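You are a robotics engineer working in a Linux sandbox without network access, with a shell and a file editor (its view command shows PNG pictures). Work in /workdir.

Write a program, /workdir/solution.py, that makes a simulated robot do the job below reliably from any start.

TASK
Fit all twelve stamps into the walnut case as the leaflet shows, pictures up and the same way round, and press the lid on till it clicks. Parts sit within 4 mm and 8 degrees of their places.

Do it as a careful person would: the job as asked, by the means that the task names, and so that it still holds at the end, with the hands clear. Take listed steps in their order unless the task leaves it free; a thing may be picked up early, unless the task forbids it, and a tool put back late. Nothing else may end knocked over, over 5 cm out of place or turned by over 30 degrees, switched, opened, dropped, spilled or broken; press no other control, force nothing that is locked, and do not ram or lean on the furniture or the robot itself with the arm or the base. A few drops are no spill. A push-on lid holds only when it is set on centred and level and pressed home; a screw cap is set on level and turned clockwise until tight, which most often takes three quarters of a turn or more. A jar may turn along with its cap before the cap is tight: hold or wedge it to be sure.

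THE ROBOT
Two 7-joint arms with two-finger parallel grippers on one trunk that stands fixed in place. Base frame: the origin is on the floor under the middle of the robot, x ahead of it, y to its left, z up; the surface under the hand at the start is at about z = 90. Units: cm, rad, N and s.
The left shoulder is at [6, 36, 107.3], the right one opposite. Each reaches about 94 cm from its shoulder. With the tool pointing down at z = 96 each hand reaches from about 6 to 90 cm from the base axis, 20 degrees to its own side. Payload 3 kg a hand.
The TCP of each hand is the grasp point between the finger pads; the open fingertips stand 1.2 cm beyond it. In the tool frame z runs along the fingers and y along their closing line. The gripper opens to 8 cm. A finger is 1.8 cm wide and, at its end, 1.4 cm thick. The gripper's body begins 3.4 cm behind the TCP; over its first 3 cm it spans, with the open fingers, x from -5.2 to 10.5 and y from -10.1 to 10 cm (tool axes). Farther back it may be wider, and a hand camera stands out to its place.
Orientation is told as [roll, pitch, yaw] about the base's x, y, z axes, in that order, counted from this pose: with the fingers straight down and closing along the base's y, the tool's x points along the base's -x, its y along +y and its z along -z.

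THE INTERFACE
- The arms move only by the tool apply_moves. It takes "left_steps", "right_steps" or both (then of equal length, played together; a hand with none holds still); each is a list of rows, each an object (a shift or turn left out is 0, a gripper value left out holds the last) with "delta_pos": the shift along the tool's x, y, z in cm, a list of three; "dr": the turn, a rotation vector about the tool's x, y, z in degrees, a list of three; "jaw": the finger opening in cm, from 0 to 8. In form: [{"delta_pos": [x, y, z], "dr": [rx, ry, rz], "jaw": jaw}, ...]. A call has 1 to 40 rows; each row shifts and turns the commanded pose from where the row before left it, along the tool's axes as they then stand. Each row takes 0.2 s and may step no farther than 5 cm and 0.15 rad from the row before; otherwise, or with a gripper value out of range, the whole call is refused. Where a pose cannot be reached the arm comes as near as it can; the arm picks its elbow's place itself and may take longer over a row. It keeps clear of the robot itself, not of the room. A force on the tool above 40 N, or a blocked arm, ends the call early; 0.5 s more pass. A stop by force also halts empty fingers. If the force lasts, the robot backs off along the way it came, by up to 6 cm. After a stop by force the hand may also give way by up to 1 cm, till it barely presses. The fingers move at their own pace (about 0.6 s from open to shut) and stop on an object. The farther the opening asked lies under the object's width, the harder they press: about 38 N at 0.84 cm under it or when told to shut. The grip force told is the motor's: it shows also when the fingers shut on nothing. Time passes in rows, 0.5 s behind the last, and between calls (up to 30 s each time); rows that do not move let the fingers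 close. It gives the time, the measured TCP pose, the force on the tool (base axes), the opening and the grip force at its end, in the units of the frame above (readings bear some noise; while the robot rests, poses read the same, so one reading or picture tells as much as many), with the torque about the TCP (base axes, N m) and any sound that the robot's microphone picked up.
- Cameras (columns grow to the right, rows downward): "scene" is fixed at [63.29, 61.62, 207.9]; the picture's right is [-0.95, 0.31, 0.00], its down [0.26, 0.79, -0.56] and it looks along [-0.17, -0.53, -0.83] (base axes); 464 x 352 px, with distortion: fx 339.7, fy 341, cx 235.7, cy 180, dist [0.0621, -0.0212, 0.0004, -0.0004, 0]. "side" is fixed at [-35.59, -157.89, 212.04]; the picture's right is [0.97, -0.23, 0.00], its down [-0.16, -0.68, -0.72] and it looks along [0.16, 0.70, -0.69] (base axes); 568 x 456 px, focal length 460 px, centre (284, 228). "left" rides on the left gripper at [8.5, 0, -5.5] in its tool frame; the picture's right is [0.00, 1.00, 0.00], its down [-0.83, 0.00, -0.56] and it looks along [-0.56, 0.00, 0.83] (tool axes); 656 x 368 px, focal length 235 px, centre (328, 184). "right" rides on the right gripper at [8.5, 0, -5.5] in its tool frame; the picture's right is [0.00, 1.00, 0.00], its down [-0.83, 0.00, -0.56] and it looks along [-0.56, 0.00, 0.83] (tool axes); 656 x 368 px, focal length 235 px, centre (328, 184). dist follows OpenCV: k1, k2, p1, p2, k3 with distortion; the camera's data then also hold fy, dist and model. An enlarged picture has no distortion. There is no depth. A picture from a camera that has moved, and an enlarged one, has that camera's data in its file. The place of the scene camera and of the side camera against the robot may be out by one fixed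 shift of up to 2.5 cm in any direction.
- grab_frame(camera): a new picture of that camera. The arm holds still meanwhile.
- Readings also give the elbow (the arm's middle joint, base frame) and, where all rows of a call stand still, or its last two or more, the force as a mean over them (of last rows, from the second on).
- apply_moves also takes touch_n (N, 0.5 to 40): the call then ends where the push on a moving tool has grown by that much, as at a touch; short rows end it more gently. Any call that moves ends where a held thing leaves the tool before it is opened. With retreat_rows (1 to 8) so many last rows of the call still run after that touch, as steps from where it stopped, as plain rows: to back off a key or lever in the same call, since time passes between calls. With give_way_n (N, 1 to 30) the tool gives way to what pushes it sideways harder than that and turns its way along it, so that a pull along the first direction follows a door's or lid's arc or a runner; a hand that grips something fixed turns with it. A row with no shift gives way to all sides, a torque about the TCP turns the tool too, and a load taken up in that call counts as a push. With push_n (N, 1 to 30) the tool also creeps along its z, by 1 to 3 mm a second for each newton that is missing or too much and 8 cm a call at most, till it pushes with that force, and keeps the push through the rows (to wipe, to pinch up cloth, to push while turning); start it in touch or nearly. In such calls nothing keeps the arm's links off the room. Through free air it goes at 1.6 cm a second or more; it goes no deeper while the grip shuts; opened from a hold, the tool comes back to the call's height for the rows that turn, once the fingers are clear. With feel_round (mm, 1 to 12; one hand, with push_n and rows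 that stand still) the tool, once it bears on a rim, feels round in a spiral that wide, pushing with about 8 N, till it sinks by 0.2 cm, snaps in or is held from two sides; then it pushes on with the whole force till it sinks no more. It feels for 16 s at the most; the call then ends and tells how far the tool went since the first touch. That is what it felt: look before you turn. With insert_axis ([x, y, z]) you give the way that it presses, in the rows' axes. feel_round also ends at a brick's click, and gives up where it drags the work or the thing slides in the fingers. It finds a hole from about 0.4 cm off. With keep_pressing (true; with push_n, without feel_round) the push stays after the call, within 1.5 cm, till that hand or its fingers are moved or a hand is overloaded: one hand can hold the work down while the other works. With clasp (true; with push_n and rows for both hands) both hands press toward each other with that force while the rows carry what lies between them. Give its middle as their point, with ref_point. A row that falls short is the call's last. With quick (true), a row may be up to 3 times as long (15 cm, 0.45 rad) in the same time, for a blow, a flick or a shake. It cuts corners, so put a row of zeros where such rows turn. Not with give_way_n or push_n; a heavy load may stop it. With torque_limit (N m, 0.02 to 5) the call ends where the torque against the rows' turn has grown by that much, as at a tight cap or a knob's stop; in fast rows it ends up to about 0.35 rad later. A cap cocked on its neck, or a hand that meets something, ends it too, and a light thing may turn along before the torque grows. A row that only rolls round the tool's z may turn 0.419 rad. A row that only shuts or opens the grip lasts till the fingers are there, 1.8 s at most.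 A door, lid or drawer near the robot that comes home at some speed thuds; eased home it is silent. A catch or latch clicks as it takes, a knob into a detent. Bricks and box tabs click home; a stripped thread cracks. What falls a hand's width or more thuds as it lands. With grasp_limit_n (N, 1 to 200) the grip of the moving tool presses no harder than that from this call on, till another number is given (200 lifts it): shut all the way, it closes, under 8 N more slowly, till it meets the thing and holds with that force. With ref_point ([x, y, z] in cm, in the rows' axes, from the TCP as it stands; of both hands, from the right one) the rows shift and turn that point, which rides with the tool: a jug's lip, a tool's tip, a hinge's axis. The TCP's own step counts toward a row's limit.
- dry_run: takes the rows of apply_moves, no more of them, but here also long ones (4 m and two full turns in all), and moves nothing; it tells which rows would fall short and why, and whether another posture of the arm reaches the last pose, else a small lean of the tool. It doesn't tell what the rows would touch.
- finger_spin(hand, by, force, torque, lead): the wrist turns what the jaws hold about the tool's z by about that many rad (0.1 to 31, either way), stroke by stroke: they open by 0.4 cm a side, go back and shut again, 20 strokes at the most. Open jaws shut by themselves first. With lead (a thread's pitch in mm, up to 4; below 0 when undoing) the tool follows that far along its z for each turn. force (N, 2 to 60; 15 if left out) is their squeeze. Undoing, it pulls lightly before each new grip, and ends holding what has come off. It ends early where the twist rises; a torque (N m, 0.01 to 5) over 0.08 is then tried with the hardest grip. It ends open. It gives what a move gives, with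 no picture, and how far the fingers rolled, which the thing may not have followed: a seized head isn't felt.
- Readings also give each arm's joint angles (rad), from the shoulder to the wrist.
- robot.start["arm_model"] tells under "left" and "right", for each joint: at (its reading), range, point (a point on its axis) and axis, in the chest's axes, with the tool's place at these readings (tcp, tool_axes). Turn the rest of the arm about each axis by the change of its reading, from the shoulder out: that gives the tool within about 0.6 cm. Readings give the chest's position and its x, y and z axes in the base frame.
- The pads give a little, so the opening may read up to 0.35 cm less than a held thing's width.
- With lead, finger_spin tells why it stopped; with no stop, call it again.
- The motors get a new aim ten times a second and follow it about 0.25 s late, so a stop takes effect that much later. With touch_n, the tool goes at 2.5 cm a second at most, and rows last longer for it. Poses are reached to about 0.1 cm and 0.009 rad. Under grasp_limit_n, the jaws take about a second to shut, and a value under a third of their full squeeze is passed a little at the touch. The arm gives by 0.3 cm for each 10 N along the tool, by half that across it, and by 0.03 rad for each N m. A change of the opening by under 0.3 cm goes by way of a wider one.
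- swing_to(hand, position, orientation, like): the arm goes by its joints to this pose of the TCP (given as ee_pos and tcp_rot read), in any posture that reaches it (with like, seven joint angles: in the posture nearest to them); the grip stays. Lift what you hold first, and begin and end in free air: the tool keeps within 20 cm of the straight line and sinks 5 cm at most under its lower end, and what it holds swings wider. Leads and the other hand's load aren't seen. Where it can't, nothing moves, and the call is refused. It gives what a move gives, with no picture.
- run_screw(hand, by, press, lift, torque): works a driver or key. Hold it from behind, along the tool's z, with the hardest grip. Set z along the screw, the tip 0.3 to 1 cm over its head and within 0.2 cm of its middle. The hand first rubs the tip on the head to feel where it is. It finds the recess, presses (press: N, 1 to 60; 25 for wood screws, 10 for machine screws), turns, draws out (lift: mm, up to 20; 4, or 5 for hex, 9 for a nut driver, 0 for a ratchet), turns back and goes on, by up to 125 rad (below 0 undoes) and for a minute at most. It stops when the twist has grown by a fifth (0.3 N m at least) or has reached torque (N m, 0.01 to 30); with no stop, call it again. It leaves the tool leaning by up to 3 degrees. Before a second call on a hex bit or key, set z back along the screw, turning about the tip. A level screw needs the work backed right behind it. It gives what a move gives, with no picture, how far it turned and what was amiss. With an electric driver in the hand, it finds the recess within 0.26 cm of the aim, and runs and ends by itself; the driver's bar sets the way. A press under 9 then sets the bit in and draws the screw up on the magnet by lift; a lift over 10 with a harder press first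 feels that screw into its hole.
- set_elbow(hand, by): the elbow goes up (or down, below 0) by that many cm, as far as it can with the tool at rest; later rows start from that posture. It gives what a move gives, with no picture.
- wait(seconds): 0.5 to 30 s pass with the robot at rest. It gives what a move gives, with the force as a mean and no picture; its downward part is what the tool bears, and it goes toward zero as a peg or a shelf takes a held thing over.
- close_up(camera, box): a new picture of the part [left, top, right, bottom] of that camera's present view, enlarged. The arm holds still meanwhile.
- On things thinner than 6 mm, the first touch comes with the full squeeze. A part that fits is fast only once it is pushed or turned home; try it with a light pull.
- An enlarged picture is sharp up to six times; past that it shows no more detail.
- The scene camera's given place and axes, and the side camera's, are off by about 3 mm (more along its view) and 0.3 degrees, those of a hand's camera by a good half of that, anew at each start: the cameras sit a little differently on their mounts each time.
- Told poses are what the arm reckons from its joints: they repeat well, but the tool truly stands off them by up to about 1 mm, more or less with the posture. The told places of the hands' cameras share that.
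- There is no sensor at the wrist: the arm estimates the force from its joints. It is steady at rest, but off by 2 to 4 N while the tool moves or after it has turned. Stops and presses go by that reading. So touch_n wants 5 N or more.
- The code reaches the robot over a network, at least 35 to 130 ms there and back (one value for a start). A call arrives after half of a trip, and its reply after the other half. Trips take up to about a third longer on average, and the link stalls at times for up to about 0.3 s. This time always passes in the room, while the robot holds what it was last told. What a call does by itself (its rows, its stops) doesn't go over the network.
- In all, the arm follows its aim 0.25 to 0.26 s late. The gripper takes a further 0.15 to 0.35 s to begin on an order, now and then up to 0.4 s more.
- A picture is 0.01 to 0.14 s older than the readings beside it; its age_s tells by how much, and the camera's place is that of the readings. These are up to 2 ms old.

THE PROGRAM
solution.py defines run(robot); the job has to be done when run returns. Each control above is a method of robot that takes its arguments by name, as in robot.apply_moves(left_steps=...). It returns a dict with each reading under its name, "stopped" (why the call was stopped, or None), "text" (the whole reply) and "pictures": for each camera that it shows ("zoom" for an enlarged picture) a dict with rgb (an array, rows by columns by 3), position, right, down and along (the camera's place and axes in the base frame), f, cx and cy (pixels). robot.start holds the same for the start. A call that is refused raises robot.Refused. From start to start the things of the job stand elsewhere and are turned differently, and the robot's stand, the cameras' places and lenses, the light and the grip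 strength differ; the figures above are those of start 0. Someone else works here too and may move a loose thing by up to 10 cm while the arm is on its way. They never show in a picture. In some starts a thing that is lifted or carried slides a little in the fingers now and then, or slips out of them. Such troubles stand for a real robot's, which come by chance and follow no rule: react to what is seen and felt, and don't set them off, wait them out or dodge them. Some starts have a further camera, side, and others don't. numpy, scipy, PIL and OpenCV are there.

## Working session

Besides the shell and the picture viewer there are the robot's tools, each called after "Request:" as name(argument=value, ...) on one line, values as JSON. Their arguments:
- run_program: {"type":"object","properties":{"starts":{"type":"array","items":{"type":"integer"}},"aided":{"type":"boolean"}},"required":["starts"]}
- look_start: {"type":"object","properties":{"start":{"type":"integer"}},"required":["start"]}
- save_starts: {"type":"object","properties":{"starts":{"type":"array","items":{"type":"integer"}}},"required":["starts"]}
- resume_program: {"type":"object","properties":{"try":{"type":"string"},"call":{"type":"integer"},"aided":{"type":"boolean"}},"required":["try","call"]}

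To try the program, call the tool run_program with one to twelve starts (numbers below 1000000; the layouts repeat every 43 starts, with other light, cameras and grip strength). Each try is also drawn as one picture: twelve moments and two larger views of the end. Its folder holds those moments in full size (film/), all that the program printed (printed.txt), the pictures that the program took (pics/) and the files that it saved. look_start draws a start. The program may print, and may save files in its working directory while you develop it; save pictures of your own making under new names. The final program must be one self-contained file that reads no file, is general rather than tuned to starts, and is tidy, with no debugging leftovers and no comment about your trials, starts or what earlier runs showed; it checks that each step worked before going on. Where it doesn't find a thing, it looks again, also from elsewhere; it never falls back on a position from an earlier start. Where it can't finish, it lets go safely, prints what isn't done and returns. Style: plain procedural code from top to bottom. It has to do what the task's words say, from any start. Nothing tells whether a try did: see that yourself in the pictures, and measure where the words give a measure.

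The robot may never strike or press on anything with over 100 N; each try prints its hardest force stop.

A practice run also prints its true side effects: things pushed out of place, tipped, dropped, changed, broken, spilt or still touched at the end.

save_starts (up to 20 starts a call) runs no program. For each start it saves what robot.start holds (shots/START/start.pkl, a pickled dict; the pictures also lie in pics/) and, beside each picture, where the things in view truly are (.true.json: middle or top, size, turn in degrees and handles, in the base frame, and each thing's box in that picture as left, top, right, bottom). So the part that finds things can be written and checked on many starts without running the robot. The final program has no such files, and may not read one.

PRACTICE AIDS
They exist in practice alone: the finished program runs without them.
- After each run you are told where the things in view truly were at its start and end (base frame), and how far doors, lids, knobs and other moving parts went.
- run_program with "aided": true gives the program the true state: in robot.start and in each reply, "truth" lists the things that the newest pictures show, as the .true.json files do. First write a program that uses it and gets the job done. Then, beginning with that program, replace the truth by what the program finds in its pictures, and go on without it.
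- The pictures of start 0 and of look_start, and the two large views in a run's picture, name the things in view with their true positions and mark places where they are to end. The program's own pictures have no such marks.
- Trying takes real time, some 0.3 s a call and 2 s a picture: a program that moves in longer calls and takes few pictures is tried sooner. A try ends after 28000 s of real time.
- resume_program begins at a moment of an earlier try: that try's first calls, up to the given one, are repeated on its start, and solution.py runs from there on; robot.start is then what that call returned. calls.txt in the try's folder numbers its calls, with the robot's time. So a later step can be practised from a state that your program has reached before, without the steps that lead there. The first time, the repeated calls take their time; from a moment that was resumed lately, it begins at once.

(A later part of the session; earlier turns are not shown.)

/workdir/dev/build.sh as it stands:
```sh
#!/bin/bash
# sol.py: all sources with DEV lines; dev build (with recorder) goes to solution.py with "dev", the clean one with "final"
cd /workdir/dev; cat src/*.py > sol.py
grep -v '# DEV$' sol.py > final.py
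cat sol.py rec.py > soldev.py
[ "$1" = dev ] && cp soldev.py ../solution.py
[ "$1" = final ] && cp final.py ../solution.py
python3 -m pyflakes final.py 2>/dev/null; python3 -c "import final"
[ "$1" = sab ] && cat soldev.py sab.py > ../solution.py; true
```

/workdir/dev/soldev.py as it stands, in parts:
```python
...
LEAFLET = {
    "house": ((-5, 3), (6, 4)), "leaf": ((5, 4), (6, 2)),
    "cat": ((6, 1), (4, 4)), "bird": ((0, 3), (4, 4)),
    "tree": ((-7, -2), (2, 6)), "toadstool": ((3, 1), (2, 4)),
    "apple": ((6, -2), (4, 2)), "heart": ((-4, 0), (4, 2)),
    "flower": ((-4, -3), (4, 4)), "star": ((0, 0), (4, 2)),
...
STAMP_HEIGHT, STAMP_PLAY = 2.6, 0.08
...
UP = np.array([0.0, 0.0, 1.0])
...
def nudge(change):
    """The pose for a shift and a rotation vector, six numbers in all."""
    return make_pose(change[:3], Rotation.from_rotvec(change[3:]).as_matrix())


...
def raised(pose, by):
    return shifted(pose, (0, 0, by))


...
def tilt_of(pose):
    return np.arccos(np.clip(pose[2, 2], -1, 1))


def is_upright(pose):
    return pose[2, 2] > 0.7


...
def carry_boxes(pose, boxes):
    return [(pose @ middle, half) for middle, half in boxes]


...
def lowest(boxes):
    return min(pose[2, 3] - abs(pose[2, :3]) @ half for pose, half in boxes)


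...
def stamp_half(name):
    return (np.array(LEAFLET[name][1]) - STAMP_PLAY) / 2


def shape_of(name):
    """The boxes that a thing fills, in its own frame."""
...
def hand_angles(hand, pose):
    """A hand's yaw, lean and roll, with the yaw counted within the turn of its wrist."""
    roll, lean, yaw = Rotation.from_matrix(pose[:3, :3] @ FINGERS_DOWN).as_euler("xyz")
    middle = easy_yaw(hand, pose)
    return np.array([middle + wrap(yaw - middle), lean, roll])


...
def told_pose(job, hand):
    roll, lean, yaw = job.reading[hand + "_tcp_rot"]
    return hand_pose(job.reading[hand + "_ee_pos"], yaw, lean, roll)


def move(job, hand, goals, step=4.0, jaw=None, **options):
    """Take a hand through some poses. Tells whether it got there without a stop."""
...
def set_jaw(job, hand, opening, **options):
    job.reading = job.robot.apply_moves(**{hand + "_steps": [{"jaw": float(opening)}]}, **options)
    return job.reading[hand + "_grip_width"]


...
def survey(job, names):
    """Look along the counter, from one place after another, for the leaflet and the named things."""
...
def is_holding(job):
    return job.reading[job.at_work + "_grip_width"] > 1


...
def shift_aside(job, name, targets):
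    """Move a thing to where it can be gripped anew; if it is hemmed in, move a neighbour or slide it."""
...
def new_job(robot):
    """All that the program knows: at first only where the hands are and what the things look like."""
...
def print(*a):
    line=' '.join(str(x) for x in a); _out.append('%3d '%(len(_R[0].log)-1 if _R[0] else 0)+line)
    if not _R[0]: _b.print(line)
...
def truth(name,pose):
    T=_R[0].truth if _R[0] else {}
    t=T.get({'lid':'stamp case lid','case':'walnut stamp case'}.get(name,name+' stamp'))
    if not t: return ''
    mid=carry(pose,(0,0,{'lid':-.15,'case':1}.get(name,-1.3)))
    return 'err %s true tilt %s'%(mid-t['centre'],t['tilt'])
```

View /tmp/m.png

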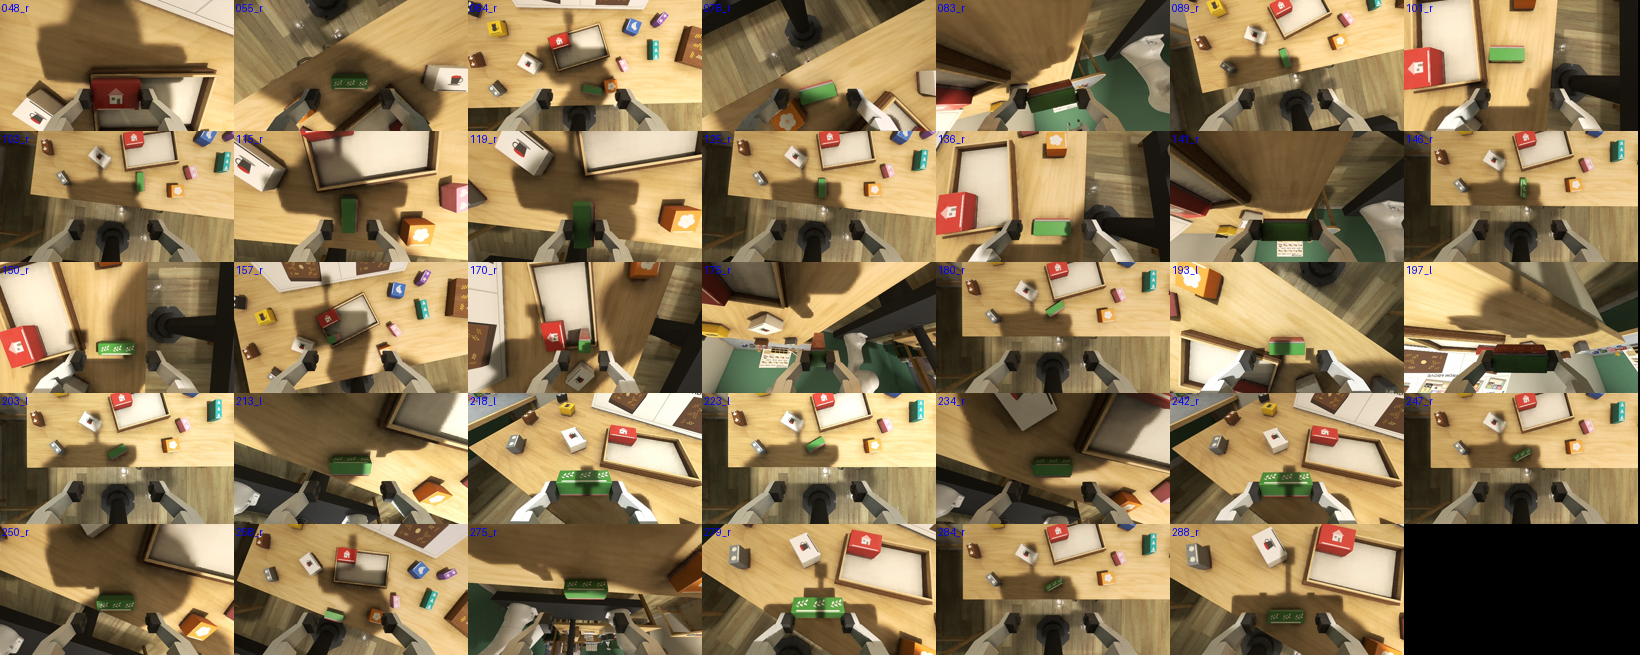

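```bash
cd /workdir; cat dev/sab.py; cat dev/res.sh; for f in runs/0{2[3-9],3[0-3]}_*/dev.txt; do grep -A40 "ASIDE \(2[0-9]\|3[0-9]\|4[0-9]\|110\)" $f | awk -v f=$f '/ASIDE/{if(s)print f,s; s=$0; n=0; next} s&&n==0{s=s" | "$0; n=1; next} s&&/FALLEN/{print f,s" => "$0; s=""} s&&/ spot /&&$(NF-1)>0.75{print f,s" => UP "$3; s=""}'; done | cut -c6-230 | head -60
```

```text
_rng=np.random.default_rng(int(_time.time()*1000)%100000); _done=set(); _moved=set()
def _drop(job,plan):
    name,hand=job.held,plan.hand; case=job.poses['case']
    mode=_rng.choice(MODES) if name!='lid' else _rng.choice(['case','slot'])
    for _ in range(400):
        yaw,lean,_r=hand_angles(hand,plan.target@plan.grip); yaw+=_rng.uniform(-1,1)
        xy=carry(case,(_rng.uniform(-10,10),_rng.uniform(-7,7),0))
        if mode=='slot': xy=plan.target[:3,3]+_rng.uniform(-1.2,1.2,3)*_rng.choice([.2,1]); yaw=hand_angles(hand,plan.target@plan.grip)[0]+_rng.uniform(-.1,.1)
        if mode=='stamp':
            c=[n for n in LEAFLET if n in job.poses and n!=name]+['lid']
            xy=job.poses[_rng.choice(c)][:3,3]+_rng.uniform(-2.5,2.5,3)
        if mode=='side': xy=np.array([_rng.uniform(64,84),_rng.uniform(-25,25),0]); lean+=.8; yaw+=_rng.uniform(-2,2)
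        p=hand_pose(0,yaw,lean); p=shifted(p,xy-(p@job.in_hand)[:3,3])
        body=carry_boxes(p@job.in_hand,shape_of(name))+hand_boxes(p,8)
        p=raised(p,(94.3 if mode=='slot' else 95)-lowest(body))
        if spare_reach(hand,p)>2 and clearance(hand_boxes(p,8),obstacles(job,[name]))>1 and lean>-.65 and xy[0]>60: break
    print('DROP',name,mode,xy[:2])
    if travel(job,hand,p):
        set_jaw(job,hand,min(8,plan.width+1)); set_jaw(job,hand,0)
    return False
def _due(name,p):
    due=name not in _done and _rng.random()<p; _done.add(name); return due
_insert,_press=insert,press_on
def insert(job,plan):
    if _rng.random()<PCASE:
        job.poses['case']=job.poses['case']@level_pose((*_rng.uniform(-6,6,2),0),_rng.uniform(-.2,.2)); print('DROP: case belief moved')
    return _drop(job,plan) if _due(job.held,PDROP(len(job.packed))) else _insert(job,plan)
def press_on(job,plan): return _drop(job,plan) if _due('lid',1) else _press(job,plan)
MODES=['case','case','case','slot','slot','stamp']; PCASE=.0; PDROP=lambda n: .2 if n<5 else .5
_check=check_case
def check_case(job):
    if _due('case0',.5): job.poses['case']=job.poses['case']@level_pose((*_rng.uniform(-7,7,2),0),_rng.uniform(-.2,.2)); print('DROP: empty case belief moved')
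    return _check(job)
#!/bin/bash
# res.sh RUN CALL NAME : solution.py that resumes with a search for NAME (dropped) and goes on with the job
cd /workdir/dev; ./build.sh none; cat soldev.py > ../solution.py; cat >> ../solution.py <<F
def _run(robot):
    job=resume(robot,'$1',$2); job.held=None
    ok=find_again(job,'$3')
    if '$3'!='lid':
        for n in list(LEAFLET)[list(LEAFLET).index('$3')+1:]: STOP.add(n)
        ok=ok and check_case(job) and fill_case(job)
    else: ok=ok and close_lid(job)
    print('END',ok,len(job.packed))
STOP=set(); _fetch=fetch
def fetch(job,name,t): return None if name in STOP else _fetch(job,name,t)
F
024_start111/dev.txt 132 ASIDE 34 | 132 bird right cost 4.1 w 3.9 open 5.5 yaw/lean [180. -14.] at [66.84 -7.62] => UP bird
024_start111/dev.txt 200 ASIDE 34 | 200 toadstool right cost 3.8 w 1.9 open 3.5 yaw/lean [-90.  76.] at [66.84  4.38] => 246   FALLEN toadstool True 0.81 [76.53 -3.75 92.42] 90 err [-0.12  0.06 -0.18] true tilt 90
024_start111/dev.txt 246 ASIDE 34 | 246 toadstool right cost 2.1 w 1.9 open 3.5 yaw/lean [-90.  66.] at [66.84  4.38] => UP toadstool
024_start23/dev.txt 339 ASIDE 34 | 339 star left cost 3.5 w 1.9 open 3.5 yaw/lean [-120.  -36.] at [62.74 -0.16] => 424   FALLEN star True 0.64 [75.06 -2.56 90.41] 179 err [ 0.08  0.04 -0.19] true tilt 180
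024_start23/dev.txt 424 ASIDE 110 | 424 star left cost 5.3 w 1.9 open 3.5 yaw/lean [-120.   70.] at [62.74 -0.16] => 443   FALLEN star True 0.76 [62.26 -0.85 91.77] 90 err [ 0.03  0.01 -0.23] true tilt 90
024_start23/dev.txt 443 ASIDE 34 | 443 star left cost 1.7 w 1.9 open 3.5 yaw/lean [-120.   76.] at [62.74 -0.16] => UP star
024_start24/dev.txt 140 ASIDE 22 | 140 toadstool right cost 4.3 w 3.9 open 4.5 yaw/lean [180. -21.] at [61.88 -1.78] => UP toadstool
024_start24/dev.txt 203 ASIDE 22 | 203 heart right cost 4.7 w 3.9 open 4.5 yaw/lean [ 90. -21.] at [61.88 -1.78] => UP heart
024_start25/dev.txt 137 ASIDE 22 | 137 tree right cost 3.4 w 5.9 open 7.5 yaw/lean [-60. -21.] at [66.91 -7.6 ] => 155   FALLEN tree True 0.92 [ 80.36 -16.86  90.71] 95 err [-0.12  0.11 -0.17] true tilt 90
024_start25/dev.txt 155 ASIDE 22 | 155 tree right cost 3.6 w 5.9 open 7.5 yaw/lean [ -0. -28.] at [66.91 -7.6 ] => UP tree
024_start25/dev.txt 205 ASIDE 110 | 205 toadstool left cost 4.7 w 3.9 open 5.5 yaw/lean [-180.   70.] at [65.41 20.9 ] => 225   FALLEN toadstool True 0.82 [67.1  -8.94 89.89] 179 err [ 0.1  -0.01 -0.12] true tilt 180
024_start25/dev.txt 225 ASIDE 110 | 225 toadstool left cost 4.8 w 3.9 open 5.5 yaw/lean [-180.   70.] at [65.41 20.9 ] => 245   FALLEN toadstool True 0.74 [67.31 -8.89 90.11] 178 err [ 0.07 -0.08  0.11] true tilt 180
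024_start25/dev.txt 245 ASIDE 110 | 245 toadstool right cost 5.4 w 3.9 open 5.5 yaw/lean [180.  50.] at [66.91  4.4 ] => 265   FALLEN toadstool True 0.8 [67.4  -8.6  89.69] 179 err [ 0.01  0.1  -0.31] true tilt 180
024_start25/dev.txt 265 ASIDE 110 | 265 toadstool right cost 4.6 w 3.9 open 5.5 yaw/lean [180.  70.] at [65.41 20.9 ] => 284   FALLEN toadstool True 0.8 [67.6  -8.3  89.81] 180 err [-0.    0.11 -0.39] true tilt 180
024_start25/dev.txt 284 ASIDE 110 | 284 toadstool right cost 4.7 w 3.9 open 5.5 yaw/lean [180.  70.] at [65.41 20.9 ] => 303   FALLEN toadstool True 0.78 [67.78 -7.96 89.94] 180 err [-0.02  0.04 -0.26] true tilt 180
024_start25/dev.txt 303 ASIDE 110 | 303 toadstool right cost 5.1 w 3.9 open 5.5 yaw/lean [180.  50.] at [65.41 20.9 ] => 322   FALLEN toadstool True 0.91 [65.16 21.2  90.96] 89 err [-0.04  0.02 -0.06] true tilt 90
024_start25/dev.txt 322 ASIDE 22 | 322 toadstool left cost 3.9 w 3.9 open 5.5 yaw/lean [-120.  -28.] at [66.91  4.4 ] => UP toadstool
024_start25/dev.txt 394 ASIDE 89 | 394 apple right cost 6.2 w 3.2 open 4.8 yaw/lean [156.  32.] at [62.41 -7.6 ]
024_start25/dev.txt 413 ASIDE 22 | 413 apple right cost 3.5 w 3.9 open 5.5 yaw/lean [ 90. -28.] at [66.91  4.4 ] => 433   FALLEN apple True 0.94 [62.44 -8.03 91.03] 86 err [ 0.    0.09 -0.06] true tilt 90
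024_start25/dev.txt 433 ASIDE 22 | 433 apple left cost 4.2 w 3.9 open 5.5 yaw/lean [ 30. -28.] at [66.91  4.4 ] => 453   FALLEN apple True 0.94 [62.34 -8.11 90.82] 89 err [-0.    0.01 -0.2 ] true tilt 90
024_start25/dev.txt 453 ASIDE 22 | 453 apple left cost 4.3 w 3.9 open 5.5 yaw/lean [ 30. -28.] at [66.91  4.4 ] => 473   FALLEN apple True 0.94 [62.23 -8.26 90.78] 89 err [-0.02 -0.04 -0.24] true tilt 90
024_start25/dev.txt 473 ASIDE 22 | 473 apple right cost 4.7 w 3.9 open 5.5 yaw/lean [ 90. -28.] at [66.91  4.4 ] => 492   FALLEN apple True 0.88 [62.12 -8.34 90.88] 89 err [-0.02  0.08 -0.14] true tilt 90
024_start25/dev.txt 492 ASIDE 22 | 492 apple left cost 5.1 w 3.9 open 5.5 yaw/lean [-150.   68.] at [ 60.91 -13.6 ] => 512   FALLEN apple True 0.93 [62.21 -8.35 91.05] 87 err [ 0.06 -0.04 -0.01] true tilt 90
024_start25/dev.txt 512 ASIDE 22 | 512 apple left cost 5.6 w 3.9 open 5.5 yaw/lean [-150.   48.] at [ 60.91 -13.6 ] => UP apple
024_start25/dev.txt 621 ASIDE 22 | 621 star left cost 4.0 w 3.9 open 5.5 yaw/lean [-150.   68.] at [62.41 -0.1 ] => 639   FALLEN star True 0.9 [74.14 10.06 91.  ] 89 err [-0.01 -0.02 -0.02] true tilt 90
024_start25/dev.txt 639 ASIDE 22 | 639 star left cost 4.9 w 3.9 open 5.5 yaw/lean [-150.   48.] at [62.41 -0.1 ] => UP star
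024_start27/dev.txt  60 ASIDE 110 |  60 leaf right cost 6.2 w 5.9 open 6.5 yaw/lean [-30. -30.] at [60.83 -0.69] =>  78   FALLEN leaf True 0.94 [64.94 -8.05 89.8 ] 179 err [ 0.16  0.24 -0.2 ] true tilt 180
024_start27/dev.txt  78 ASIDE 110 |  78 leaf right cost 6.9 w 5.9 open 6.5 yaw/lean [-30. -23.] at [60.83 -0.69] =>  95   FALLEN leaf True 0.93 [60.43 -0.35 91.13] 86 err [0.11 0.11 0.04] true tilt 90
024_start27/dev.txt  95 ASIDE 22 |  95 leaf right cost 3.2 w 5.9 open 7.5 yaw/lean [210.  68.] at [60.83 -0.69] => 114   FALLEN leaf True 0.86 [60.52 -0.11 91.09] 84 err [ 0.11  0.15 -0.05] true tilt 90
024_start27/dev.txt 114 ASIDE 22 | 114 leaf right cost 3.9 w 5.9 open 7.5 yaw/lean [ 30. -28.] at [60.83 -0.69] => UP leaf
024_start27/dev.txt 160 ASIDE 34 | 160 cat left cost 1.5 w 3.9 open 5.5 yaw/lean [-180.  -16.] at [60.83 -0.69] => UP cat
024_start27/dev.txt 288 ASIDE 22 | 288 toadstool left cost 3.2 w 3.9 open 5.5 yaw/lean [-60. -28.] at [60.83 -0.69] => UP toadstool
024_start69/dev.txt 320 ASIDE 110 | 320 cup right cost 2.2 w 5.9 open 7.5 yaw/lean [-30. -30.] at [63.45  0.44] => 339   FALLEN cup True 0.98 [62.6   0.89 91.96] 90 err [-0.03  0.03 -0.05] true tilt 90
024_start69/dev.txt 339 ASIDE 34 | 339 cup right cost 1.3 w 5.9 open 7.5 yaw/lean [210.  76.] at [63.45  0.44] => 369   FALLEN cup True 0.99 [62.5   0.81 92.03] 90 err [-0.03 -0.06  0.02] true tilt 90
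024_start69/dev.txt 369 ASIDE 34 | 369 cup right cost 2.0 w 5.9 open 7.5 yaw/lean [210.  66.] at [63.45  0.44] => UP cup
024_start99/dev.txt 288 ASIDE 34 | 288 cup left cost 4.2 w 5.9 open 7.5 yaw/lean [ 30. -36.] at [ 62.59 -11.11] => UP cup
027_start107/dev.txt  59 ASIDE 22 |  59 apple right cost 6.4 w 3.9 open 4.9 yaw/lean [210.  68.] at [62.63  0.34] =>  97   FALLEN apple True 0.78 [71.35 -1.4  91.22] 95 err [-0.06 -0.09 -0.27] true tilt 90
027_start107/dev.txt  97 ASIDE 22 |  97 apple left cost 5.4 w 3.9 open 5.5 yaw/lean [-150.   68.] at [62.63  0.34] => 118   FALLEN apple True 0.86 [71.57 -1.31 91.16] 101 err [ 0.24  0.1  -0.19] true tilt 90
027_start107/dev.txt 118 ASIDE 22 | 118 apple right cost 7.2 w 3.9 open 4.5 yaw/lean [-90.  48.] at [62.63  0.34] => 139   FALLEN apple False 0.99 [62.54 -0.79 92.41] 3 err [-0.07 -0.02 -0.19] true tilt 0
029_start46/dev.txt 155 ASIDE 22 | 155 toadstool left cost 22.0 w 4.7 open 5.3 yaw/lean [-105.   45.] at [59.22  0.34] => 173   FALLEN toadstool True 0.89 [56.14 -3.15 90.92] 90 err [ 0.14  0.05 -0.08] true tilt 90
029_start46/dev.txt 173 ASIDE 22 | 173 toadstool left cost 2.4 w 3.9 open 5.5 yaw/lean [-120.  -28.] at [59.22  0.34] => UP toadstool
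029_start46/dev.txt 234 ASIDE 110 | 234 apple left cost 10.3 w 4.6 open 5.2 yaw/lean [-69.  47.] at [59.22  0.34] => 253   FALLEN apple True 0.92 [58.9  -0.93 90.85] 90 err [ 0.08  0.   -0.16] true tilt 90
029_start46/dev.txt 253 ASIDE 22 | 253 apple right cost 2.2 w 3.9 open 5.5 yaw/lean [ 90. -28.] at [59.22  0.34] => UP apple
029_start50/dev.txt 237 ASIDE 22 | 237 star left cost 2.8 w 3.9 open 5.5 yaw/lean [-210.  -21.] at [61.9   0.63] => UP star
029_start50/dev.txt 268 ASIDE 0 | 268 cup right cost 2.1 w 5.9 open 7.5 yaw/lean [59. 20.] at [61.9   0.63] => UP cup
029_start50/dev.txt 332 ASIDE 22 | 332 cloud left cost 5.4 w 3.9 open 5.5 yaw/lean [-150.   68.] at [61.9   0.63] => UP cloud
029_start62/dev.txt  54 ASIDE 110 |  54 house right cost 4.7 w 5.9 open 6.5 yaw/lean [150. -30.] at [59.32  1.68] =>  72   FALLEN house True 0.92 [59.95  1.38 91.75] 90 err [ 0.09  0.1  -0.26] true tilt 90
029_start62/dev.txt  72 ASIDE 34 |  72 house right cost 0.8 w 5.9 open 7.5 yaw/lean [150. -36.] at [59.32  1.68] => UP house
029_start62/dev.txt 342 ASIDE 34 | 342 star right cost 4.7 w 1.9 open 3.5 yaw/lean [180. -14.] at [62.32  0.18] => UP star
029_start72/dev.txt 118 ASIDE 34 | 118 bird left cost 3.8 w 3.9 open 5.5 yaw/lean [60. 66.] at [61.31  1.7 ] => UP bird
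029_start72/dev.txt 144 ASIDE 0 | 144 tree right cost 1.1 w 5.9 open 7.5 yaw/lean [150.  20.] at [61.31  1.7 ]
029_start72/dev.txt 248 ASIDE 34 | 248 flower right cost 5.0 w 3.9 open 5.5 yaw/lean [210.  76.] at [61.31  0.2 ] => 274   FALLEN flower True 0.9 [74.25 -7.49 92.53] 90 err [-0.13 -0.08 -0.17] true tilt 90
029_start72/dev.txt 274 ASIDE 34 | 274 flower right cost 5.6 w 3.9 open 5.5 yaw/lean [210.  66.] at [61.31  0.2 ] => UP flower
029_start72/dev.txt 335 ASIDE 34 | 335 star left cost 1.7 w 1.9 open 3.5 yaw/lean [ 60. -36.] at [61.31  0.2 ] => UP star
029_start73/dev.txt  85 ASIDE 22 |  85 leaf left cost 3.7 w 5.9 open 7.5 yaw/lean [-150.   68.] at [57.96 -7.59] =>  97   FALLEN leaf True 0.92 [67.49 20.69 90.76] 90 err [-0.02 -0.21 -0.25] true tilt 90
029_start73/dev.txt  97 ASIDE 22 |  97 leaf left cost 4.3 w 5.9 open 7.5 yaw/lean [ 30. -28.] at [57.96 -7.59] => UP leaf
029_start73/dev.txt 188 ASIDE 22 | 188 tree left cost 5.5 w 5.9 open 6.5 yaw/lean [-60. -28.] at [57.96 -7.59] => UP tree
029_start73/dev.txt 319 ASIDE 34 | 319 flower right cost 2.0 w 3.9 open 5.5 yaw/lean [150. -36.] at [57.96 -3.09] => UP flower
029_start97/dev.txt  81 ASIDE 110 |  81 leaf left cost 8.0 w 6.1 open 7.7 yaw/lean [-38. -23.] at [66.96 -7.9 ] => 100   FALLEN leaf True 0.95 [66.35 -7.25 90.98] 86 err [-0.06 -0.07 -0.1 ] true tilt 90
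029_start97/dev.txt 100 ASIDE 22 | 100 leaf right cost 4.7 w 5.9 open 7.5 yaw/lean [ 30. -28.] at [66.96 -7.9 ] => UP leaf
```

```bash
cd /workdir; python3 - <<'E'
from PIL import Image, ImageDraw
import glob,os
fs=[glob.glob('runs/037_start32363/pics/%03d_*.png'%n)[0] for n in (213,218,223,234,242,247)]
w,h=540,303
m=Image.new('RGB',(3*w,2*h))
for k,f in enumerate(fs):
    i=Image.open(f).convert('RGB').resize((w,h)); ImageDraw.Draw(i).text((2,2),os.path.basename(f)[:5],fill=(0,0,255))
    m.paste(i,(w*(k%3),h*(k//3)))
m.save('/tmp/m.png')
E
```

```text
(no output)
```

View /tmp/m.png

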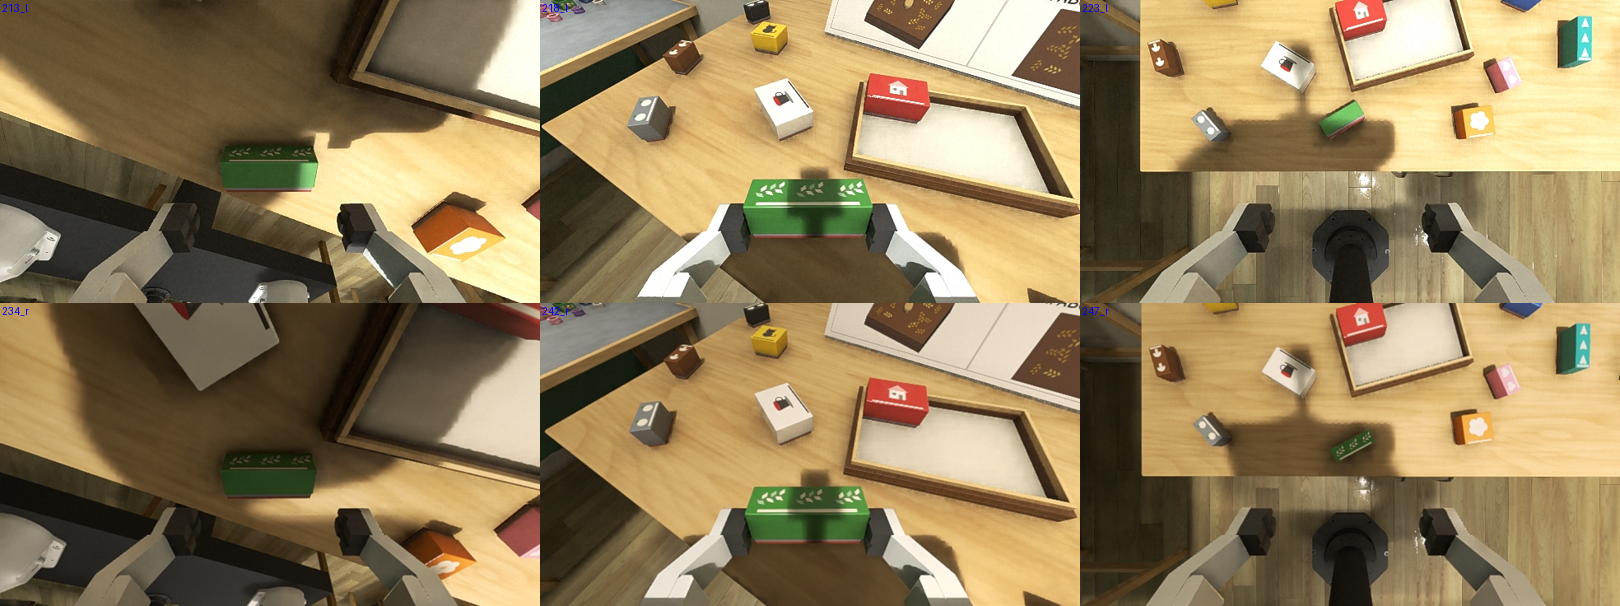

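```bash
cd /workdir/dev; cat rec.py
```

```text
# ---- development only
import pickle as _pickle, builtins as _b, time as _time, copy as _copy
np.set_printoptions(precision=2,suppress=True,linewidth=200)
def six(p): return np.r_[p[:3,3],Rotation.from_matrix(p[:3,:3]).as_rotvec(degrees=True).round(1)]
def show(p): return '%s cost %.1f w %.1f open %.1f yaw/lean %s at %s'%(p.hand,p.cost,p.width,p.opening,np.degrees(hand_angles(p.hand,p.target@p.grip)[:2]).round(),p.target[:2,3])
class _Rec:
    def __init__(s,r): s._r=r; s.start=r.start; s.Refused=r.Refused; s.log=[('start',{},r.start)]; s.job=None; s.states={}; s.truth={t['name']:t for t in r.start.get('truth',[])}
    def __getattr__(s,n):
        f=getattr(s._r,n)
        def g(**k):
            if s.job: s.states[len(s.log)-1]=_copy.deepcopy({a:b for a,b in vars(s.job).items() if a not in('robot','models','reading','blocks')})
            r=f(**k); s.log.append((n,k,r))
            for t in r.get('truth',[]): s.truth[t['name']]=t
            if r.get('stopped'): print('  STOP',r['stopped'])
            snd=[l for l in r.get('text','').split('\n') if 'sound' in l.lower() or 'heard' in l.lower()]
            if snd: print('  SOUND',snd)
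            return r
        return g
_out=[]; _R=[None]
def print(*a):
    line=' '.join(str(x) for x in a); _out.append('%3d '%(len(_R[0].log)-1 if _R[0] else 0)+line)
    if not _R[0]: _b.print(line)
_run=run
def run(robot):
    r=_R[0]=_Rec(robot); t0=_time.time()
    try: _run(r)
    finally:
        _pickle.dump(r.log,open('log.pkl','wb')); _pickle.dump(r.states,open('states.pkl','wb')); open('dev.txt','w').write('\n'.join(_out)+'\n')
        _b.print('real %.0f cpu %.0f packed %d'%(_time.time()-t0,_time.process_time(),len(r.job.packed) if r.job else -1),_out[-1][:150] if _out else '')
def resume(robot,run_name,call):
    job=SimpleNamespace(**_pickle.load(open('/workdir/runs/%s/states.pkl'%run_name,'rb'))[call]); job.robot=robot; job.reading=robot.start; robot.job=job
    robot.start=dict(robot.start,pictures=_pickle.load(open('/workdir/runs/%s/log.pkl'%run_name,'rb'))[0][2]['pictures'])
    job.models={name: stamp_model(name) for name in LEAFLET}|{"case": case_model(), "lid": lid_model(), "leaflet": leaflet_model()}; job.blocks={n:block_model(n) for n in LEAFLET}
    return job
def truth(name,pose):
    T=_R[0].truth if _R[0] else {}
    t=T.get({'lid':'stamp case lid','case':'walnut stamp case'}.get(name,name+' stamp'))
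    if not t: return ''
    mid=carry(pose,(0,0,{'lid':-.15,'case':1}.get(name,-1.3)))
    return 'err %s true tilt %s'%(mid-t['centre'],t['tilt'])
```

```bash
cd /workdir/dev; cat > exp_right.py <<'E'

_rng=np.random.default_rng(int(_time.time()*1000)%100000); SH=[.6]; INFO={}
def ways_to_lie(job, name):
    if is_upright(job.poses[name]):
        ax=int(stamp_half(name).argmax()) if _rng.random()<.85 else int(stamp_half(name).argmin())
        s=_rng.choice([1,-1])
        return [nudge([0,0,0,*np.eye(3)[ax]*1.2*k]) for k in (s,-s)]
    up, half, axes = job.poses[name][2, :3], stamp_half(name), np.eye(3)
    side = abs(up[:2]).argmax()
    rolls = [np.cross(axes[side], UP) * np.sign(up[side]) * SH[0] * np.arctan(2 * half[side] / STAMP_HEIGHT)]
    if up[2] < -0.7:
        rolls = [axes[axis] * roll for axis in np.argsort(-half) for roll in (1.92, -1.92)]
    return [nudge([0, 0, 0, *roll]) for roll in rolls] + [job.poses[name]]
_let=let_go
def let_go(job,hand,opening):
    t=_R[0].truth.get(job.held+' stamp'); p=told_pose(job,hand)@job.in_hand
    INFO.update(true=t['tilt'],believed=round(np.degrees(tilt_of(p))),low=round(lowest(carry_boxes(p,shape_of(job.held))),2),lean=round(np.degrees(hand_angles(hand,job.aim[hand])[1])),
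                touch=bool(job.reading['stopped']),fz=job.reading[hand+'_contact_force'][2],hold=is_holding(job),w=job.reading[hand+'_grip_width'])
    name=job.held
    job.poses[name]=p; job.held=None
    set_jaw(job, hand, min(opening, 8))
    job.robot.grab_frame(camera=hand); INFO['opened']=_R[0].truth.get(name+' stamp')['tilt']
    move(job, hand, [raised(job.aim[hand], 2.5)], step=1.3)
def _run(robot):
    job=new_job(robot); robot.job=job; things=[*LEAFLET,'case','lid']; survey(job,things)
    places=[job.poses[n][:2,3] for n in things if n in job.poses]; job.area=np.min(places,0),np.max(places,0)
    for rep in range(10):
        name=str(_rng.choice(['leaf','leaf','tree','toadstool','apple','heart','cloud','cup']))
        if name not in job.poses: continue
        if not job.tumbled[name] and not shift_aside(job,name,[]): print('LOST',name); continue
        if not job.tumbled[name]: continue
        SH[0]=_rng.choice([.25,.6]); INFO.clear()
        ok=shift_aside(job,name,[])
        print('RIGHT',name,SH[0],'UP' if ok and not job.tumbled[name] else 'FAIL',INFO)
E
./build.sh none; cat soldev.py exp_right.py > ../solution.py
```

```text
(no output)
```

Request:
run_program(starts=[32363,27,8,16,24,3], aided=true)

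```text
start 32363: the program ran to its end; ended at 396 s after 207 calls; force stops 0; side effects: none; picture: runs/038_start32363/film.png
truly, at the start (base frame, cm): walnut stamp case middle [74.3, -6.8, 91.0], turned -74.0 degrees; house stamp middle [60.8, -22.2, 91.3], turned 179.0 degrees; bird stamp middle [80.4, -23.8, 91.3], turned 157.0 degrees; leaf stamp middle [61.6, -5.9, 91.3], turned 60.0 degrees; toadstool stamp middle [70.6, 25.7, 91.3], turned 106.0 degrees; cat stamp middle [80.6, 18.8, 91.3], turned -79.0 degrees; tree stamp middle [72.8, -30.5, 91.3], turned -91.0 degrees; heart stamp middle [68.3, -20.6, 91.3], turned 24.0 degrees; star stamp middle [82.7, -32.8, 91.3], turned 140.0 degrees; flower stamp middle [61.8, -16.1, 91.3], turned -83.0 degrees; cup stamp middle [69.3, 8.7, 91.3], turned 58.0 degrees; apple stamp middle [61.4, 19.4, 91.3], turned 41.0 degrees; cloud stamp middle [87.0, 26.3, 91.3], turned 164.0 degrees; stamp case lid middle [72.2, -48.9, 92.2], turned 73.0 degrees
truly, at the end (base frame, cm): walnut stamp case middle [74.3, -6.8, 91.0], turned -74.0 degrees; house stamp middle [60.8, -22.2, 91.3], turned 179.0 degrees; bird stamp middle [80.4, -23.8, 91.3], turned 157.0 degrees; leaf stamp middle [61.6, -5.9, 91.3], turned 60.0 degrees; toadstool stamp middle [61.9, 15.7, 91.0], turned 0.0 degrees; cat stamp middle [80.6, 18.8, 91.3], turned -79.0 degrees; tree stamp middle [68.9, 21.1, 91.3], turned 61.0 degrees; heart stamp middle [68.3, -20.6, 91.3], turned 24.0 degrees; star stamp middle [82.7, -32.8, 91.3], turned 140.0 degrees; flower stamp middle [61.8, -16.1, 91.3], turned -83.0 degrees; cup stamp middle [61.7, 6.7, 91.3], turned 56.0 degrees; apple stamp middle [60.8, -37.5, 91.0], turned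 3.0 degrees; cloud stamp middle [66.7, 5.0, 91.0], turned -62.0 degrees; stamp case lid middle [72.2, -48.9, 92.2], turned 73.0 degrees; pen barrel middle [75.0, -67.0, 95.5], turned -90.0 degrees; pen parts block middle [75.0, -73.0, 92.2], turned -90.0 degrees
truly, parts that move: left stock cupboard door turns from 0 (shut) to 108 (open) degrees: 0 at the start, 0 to 0 on the way, 0 at the end
real 420 cpu 120 packed 0 207 RIGHT apple 0.25 FAIL {'true': 10, 'believed': 9, 'low': np.float64(90.96), 'lean': 61, 'touch': False, 'fz': 1.5, 'hold': True, 'w': 3.81, 'opene

start 27: the program ran to its end; ended at 450 s after 235 calls; force stops 0; side effects: none; picture: runs/038_start27/film.png
truly, at the start (base frame, cm): walnut stamp case middle [74.3, -6.8, 91.0], turned -74.0 degrees; house stamp middle [60.8, -22.2, 91.3], turned 179.0 degrees; bird stamp middle [80.4, -23.8, 91.3], turned 157.0 degrees; leaf stamp middle [61.6, -5.9, 91.3], turned 60.0 degrees; toadstool stamp middle [70.6, 25.7, 91.3], turned 106.0 degrees; cat stamp middle [80.6, 18.8, 91.3], turned -79.0 degrees; tree stamp middle [72.8, -30.5, 91.3], turned -91.0 degrees; heart stamp middle [68.3, -20.6, 91.3], turned 24.0 degrees; star stamp middle [82.7, -32.8, 91.3], turned 140.0 degrees; flower stamp middle [61.8, -16.1, 91.3], turned -83.0 degrees; cup stamp middle [69.3, 8.7, 91.3], turned 58.0 degrees; apple stamp middle [61.4, 19.4, 91.3], turned 41.0 degrees; cloud stamp middle [87.0, 26.3, 91.3], turned 164.0 degrees; stamp case lid middle [72.2, -48.9, 92.2], turned 73.0 degrees; pen barrel middle [75.0, -67.0, 95.5], turned -90.0 degrees
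truly, at the end (base frame, cm): walnut stamp case middle [74.3, -6.8, 91.0], turned -74.0 degrees; house stamp middle [60.8, -22.2, 91.3], turned 179.0 degrees; bird stamp middle [80.4, -23.8, 91.3], turned 157.0 degrees; leaf stamp middle [61.9, -1.4, 91.3], turned 61.0 degrees; toadstool stamp middle [60.5, 6.9, 92.0], turned 60.0 degrees; cat stamp middle [80.7, 18.8, 91.3], turned -79.0 degrees; tree stamp middle [61.1, 16.6, 91.3], turned -118.0 degrees; heart stamp middle [60.8, -33.1, 91.0], turned 0.0 degrees; star stamp middle [82.7, -32.8, 91.3], turned 140.0 degrees; flower stamp middle [61.8, -16.1, 91.3], turned -83.0 degrees; cup stamp middle [68.0, 8.1, 92.0], turned 120.0 degrees; apple stamp middle [74.0, 14.7, 91.3], turned 59.0 degrees; cloud stamp middle [61.7, -8.2, 91.3], turned -60.0 degrees; stamp case lid middle [72.2, -48.9, 92.2], turned 73.0 degrees; pen barrel middle [75.0, -67.0, 95.5], turned -90.0 degrees; ink refill middle [75.0, -79.0, 96.7], turned -90.0 degrees
truly, parts that move: left stock cupboard door turns from 0 (shut) to 108 (open) degrees: 0 at the start, 0 to 0 on the way, 0 at the end
real 454 cpu 136 packed 0 235 RIGHT apple 0.6 UP {'true': 34, 'believed': 34, 'low': np.float64(90.65), 'lean': 56, 'touch': True, 'fz': 2.3, 'hold': True, 'w': 1.82, 'opened':

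start 8: the program ran to its end; ended at 520 s after 272 calls; force stops 0; side effects: none; picture: runs/038_start8/film.png
truly, at the start (base frame, cm): walnut stamp case middle [75.9, -2.4, 91.0], turned -91.0 degrees; house stamp middle [60.2, -25.4, 91.3], turned 128.0 degrees; bird stamp middle [65.3, -8.7, 91.3], turned -58.0 degrees; leaf stamp middle [61.7, 22.9, 91.3], turned -77.0 degrees; toadstool stamp middle [77.4, -15.3, 91.3], turned 73.0 degrees; cat stamp middle [66.0, 14.4, 91.3], turned -88.0 degrees; tree stamp middle [65.5, -34.1, 91.3], turned 66.0 degrees; heart stamp middle [62.8, -16.9, 91.3], turned -68.0 degrees; star stamp middle [72.2, -20.7, 91.3], turned 163.0 degrees; flower stamp middle [79.7, -24.0, 91.3], turned 77.0 degrees; cup stamp middle [73.7, 16.0, 91.3], turned -73.0 degrees; apple stamp middle [61.6, 6.5, 91.3], turned -100.0 degrees; cloud stamp middle [83.4, 12.0, 91.3], turned 3.0 degrees; stamp case lid middle [71.4, -50.4, 92.2], turned 49.0 degrees
truly, at the end (base frame, cm): walnut stamp case middle [75.9, -2.4, 91.0], turned -91.0 degrees; house stamp middle [60.2, -25.4, 91.3], turned 128.0 degrees; bird stamp middle [65.3, -8.7, 91.3], turned -58.0 degrees; leaf stamp middle [62.0, 22.5, 91.3], turned 0.0 degrees; toadstool stamp middle [59.9, -4.1, 91.3], turned 1.0 degrees; cat stamp middle [66.0, 14.4, 91.3], turned -88.0 degrees; tree stamp middle [65.5, -34.1, 91.3], turned 66.0 degrees; heart stamp middle [59.9, -14.7, 91.0], turned -62.0 degrees; star stamp middle [72.2, -20.7, 91.3], turned 163.0 degrees; flower stamp middle [79.7, -24.0, 91.3], turned 77.0 degrees; cup stamp middle [73.9, 12.2, 91.3], turned -4.0 degrees; apple stamp middle [63.4, 5.5, 91.0], turned -120.0 degrees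; cloud stamp middle [75.9, 24.0, 91.3], turned 2.0 degrees; stamp case lid middle [71.4, -50.4, 92.2], turned 49.0 degrees; pen barrel middle [75.0, -67.0, 95.5], turned -90.0 degrees; ink refill middle [75.0, -79.0, 96.7], turned -90.0 degrees
truly, parts that move: left stock cupboard door turns from 0 (shut) to 108 (open) degrees: 0 at the start, 0 to 0 on the way, 0 at the end
real 483 cpu 137 packed 0 272 RIGHT cloud 0.25 UP {'true': 9, 'believed': 10, 'low': np.float64(90.21), 'lean': 61, 'touch': True, 'fz': 0.0, 'hold': True, 'w': 3.83, 'opened':

start 16: the program ran to its end; ended at 476 s after 261 calls; force stops 0; side effects: none; picture: runs/038_start16/film.png
truly, at the start (base frame, cm): walnut stamp case middle [75.4, 5.0, 91.0], turned -89.0 degrees; house stamp middle [58.6, -12.7, 91.3], turned 77.0 degrees; bird stamp middle [72.7, -14.3, 91.3], turned -139.0 degrees; leaf stamp middle [69.1, 21.7, 91.3], turned -101.0 degrees; toadstool stamp middle [62.3, 5.5, 91.3], turned -110.0 degrees; cat stamp middle [81.6, 21.5, 91.3], turned -177.0 degrees; tree stamp middle [83.0, -34.9, 91.3], turned -31.0 degrees; heart stamp middle [81.8, -10.3, 91.3], turned 125.0 degrees; star stamp middle [90.9, -19.7, 91.3], turned -114.0 degrees; flower stamp middle [68.8, -21.1, 91.3], turned 82.0 degrees; cup stamp middle [61.2, 27.3, 91.3], turned 125.0 degrees; apple stamp middle [64.3, 11.0, 91.3], turned -101.0 degrees; cloud stamp middle [60.2, -0.1, 91.3], turned -32.0 degrees; stamp case lid middle [67.4, -35.6, 92.2], turned -14.0 degrees; pen barrel middle [75.0, -62.0, 95.5], turned -90.0 degrees
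truly, at the end (base frame, cm): walnut stamp case middle [75.4, 5.0, 91.0], turned -89.0 degrees; house stamp middle [58.6, -12.7, 91.3], turned 77.0 degrees; bird stamp middle [72.8, -14.4, 91.3], turned -139.0 degrees; leaf stamp middle [61.7, 14.0, 93.0], turned 1.0 degrees; toadstool stamp middle [59.7, 6.6, 91.0], turned -104.0 degrees; cat stamp middle [81.6, 21.5, 91.3], turned -177.0 degrees; tree stamp middle [83.0, -34.9, 91.3], turned -31.0 degrees; heart stamp middle [65.8, -8.5, 91.0], turned 59.0 degrees; star stamp middle [90.9, -19.7, 91.3], turned -114.0 degrees; flower stamp middle [68.8, -21.1, 91.3], turned 82.0 degrees; cup stamp middle [61.2, 27.3, 91.3], turned 125.0 degrees; apple stamp middle [64.5, -1.2, 91.3], turned 2.0 degrees; cloud stamp middle [57.4, 0.4, 91.3], turned 0.0 degrees; stamp case lid middle [67.4, -35.6, 92.2], turned -14.0 degrees; ink refill middle [75.0, -74.0, 96.7], turned -90.0 degrees; trim ring middle [75.0, -68.0, 94.0], turned -90.0 degrees
truly, parts that move: left stock cupboard door turns from 0 (shut) to 108 (open) degrees: 0 at the start, 0 to 0 on the way, 0 at the end
real 494 cpu 146 packed 0 257   held 0.89 0.89 [-0.04  0.01 -0.05  0.    0.   -0.  ] loose 0.89 [-0.05  0.01 -0.04  0.1   0.3  -0.  ]

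start 24: the program ran to its end; ended at 504 s after 258 calls; force stops 0; side effects: none; picture: runs/038_start24/film.png
truly, at the start (base frame, cm): walnut stamp case middle [79.0, -4.0, 91.0], turned -88.0 degrees; house stamp middle [61.5, -26.7, 91.3], turned 173.0 degrees; bird stamp middle [68.7, -1.1, 91.3], turned 65.0 degrees; leaf stamp middle [74.5, 16.6, 91.3], turned 153.0 degrees; toadstool stamp middle [58.9, -2.6, 91.3], turned 73.0 degrees; cat stamp middle [74.7, 9.3, 91.3], turned -177.0 degrees; tree stamp middle [75.9, -28.3, 91.3], turned -121.0 degrees; heart stamp middle [75.7, -18.1, 91.3], turned 91.0 degrees; star stamp middle [82.9, -26.0, 91.3], turned 41.0 degrees; flower stamp middle [80.9, -17.7, 91.3], turned -164.0 degrees; cup stamp middle [66.0, 6.5, 91.3], turned -102.0 degrees; apple stamp middle [66.8, 19.9, 91.3], turned 62.0 degrees; cloud stamp middle [60.9, -8.2, 91.3], turned -27.0 degrees; stamp case lid middle [86.5, -44.0, 92.2], turned 126.0 degrees
truly, at the end (base frame, cm): walnut stamp case middle [79.0, -4.0, 91.0], turned -88.0 degrees; house stamp middle [61.5, -26.7, 91.3], turned 173.0 degrees; bird stamp middle [68.7, -1.1, 91.3], turned 65.0 degrees; leaf stamp middle [59.1, 4.2, 93.0], turned -179.0 degrees; toadstool stamp middle [59.2, -1.6, 91.0], turned -6.0 degrees; cat stamp middle [74.7, 9.3, 91.3], turned -177.0 degrees; tree stamp middle [58.7, 11.7, 93.0], turned 1.0 degrees; heart stamp middle [65.7, 7.7, 91.0], turned 55.0 degrees; star stamp middle [82.9, -26.0, 91.3], turned 41.0 degrees; flower stamp middle [80.9, -17.7, 91.3], turned -164.0 degrees; cup stamp middle [61.7, -42.6, 91.3], turned 1.0 degrees; apple stamp middle [59.4, -14.1, 91.0], turned 60.0 degrees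; cloud stamp middle [63.6, -8.0, 91.0], turned 58.0 degrees; stamp case lid middle [86.5, -44.0, 92.2], turned 126.0 degrees; pen barrel middle [75.0, -67.0, 95.5], turned -90.0 degrees; ink refill middle [75.0, -79.0, 96.7], turned -90.0 degrees
truly, parts that move: left stock cupboard door turns from 0 (shut) to 108 (open) degrees: 0 at the start, 0 to 0 on the way, 0 at the end
real 522 cpu 172 packed 0 254   held 0.66 0.99 [-0.01  0.11 -0.07  0.    0.1  -0.6 ] loose 0.73 [-0.01  0.13 -0.08  0.    0.3  -0.1 ]

start 3: the program ran to its end; ended at 703 s after 389 calls; force stops 0; side effects: stamp mush on the floor; picture: runs/038_start3/film.png
truly, at the start (base frame, cm): walnut stamp case middle [76.5, 3.8, 91.0], turned -99.0 degrees; house stamp middle [74.3, -22.9, 91.3], turned 41.0 degrees; bird stamp middle [62.5, -16.8, 91.3], turned 62.0 degrees; leaf stamp middle [78.2, 21.6, 91.3], turned -161.0 degrees; toadstool stamp middle [78.8, 27.7, 91.3], turned 175.0 degrees; cat stamp middle [72.3, 36.2, 91.3], turned -94.0 degrees; tree stamp middle [82.5, -16.0, 91.3], turned 89.0 degrees; heart stamp middle [63.9, -4.5, 91.3], turned 25.0 degrees; star stamp middle [70.0, -12.0, 91.3], turned 150.0 degrees; flower stamp middle [61.0, 8.6, 91.3], turned -134.0 degrees; cup stamp middle [86.0, 30.7, 91.3], turned 79.0 degrees; apple stamp middle [59.2, 30.1, 91.3], turned 93.0 degrees; cloud stamp middle [62.3, 22.0, 91.3], turned -165.0 degrees; stamp case lid middle [93.8, -29.5, 92.2], turned 8.0 degrees
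truly, at the end (base frame, cm): walnut stamp case middle [76.5, 3.8, 91.0], turned -99.0 degrees; house stamp middle [74.3, -22.9, 91.3], turned 41.0 degrees; bird stamp middle [62.5, -16.8, 91.3], turned 62.0 degrees; leaf stamp middle [58.5, 19.6, 91.3], turned 120.0 degrees; toadstool stamp middle [37.0, 12.5, 1.0], turned -134.0 degrees; cat stamp middle [72.3, 36.2, 91.3], turned -94.0 degrees; tree stamp middle [65.5, 15.1, 91.3], turned 123.0 degrees; heart stamp middle [65.6, 0.3, 91.0], turned 66.0 degrees; star stamp middle [70.0, -12.0, 91.3], turned 150.0 degrees; flower stamp middle [61.0, 8.6, 91.3], turned -134.0 degrees; cup stamp middle [86.0, 30.7, 91.3], turned 79.0 degrees; apple stamp middle [58.9, -0.4, 91.3], turned 0.0 degrees; cloud stamp middle [62.7, -6.4, 91.0], turned -62.0 degrees; stamp case lid middle [93.8, -29.5, 92.2], turned 8.0 degrees; ink refill middle [75.0, -69.0, 96.7], turned -90.0 degrees; trim ring middle [75.0, -63.0, 94.0], turned -90.0 degrees
truly, parts that move: left stock cupboard door turns from 0 (shut) to 108 (open) degrees: 0 at the start, 0 to 0 on the way, 0 at the end
real 686 cpu 230 packed 0 389 RIGHT leaf 0.25 UP {'true': 9, 'believed': 3, 'low': np.float64(90.51), 'lean': -34, 'touch': False, 'fz': 0.3, 'hold': True, 'w': 5.83, 'opened':
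```

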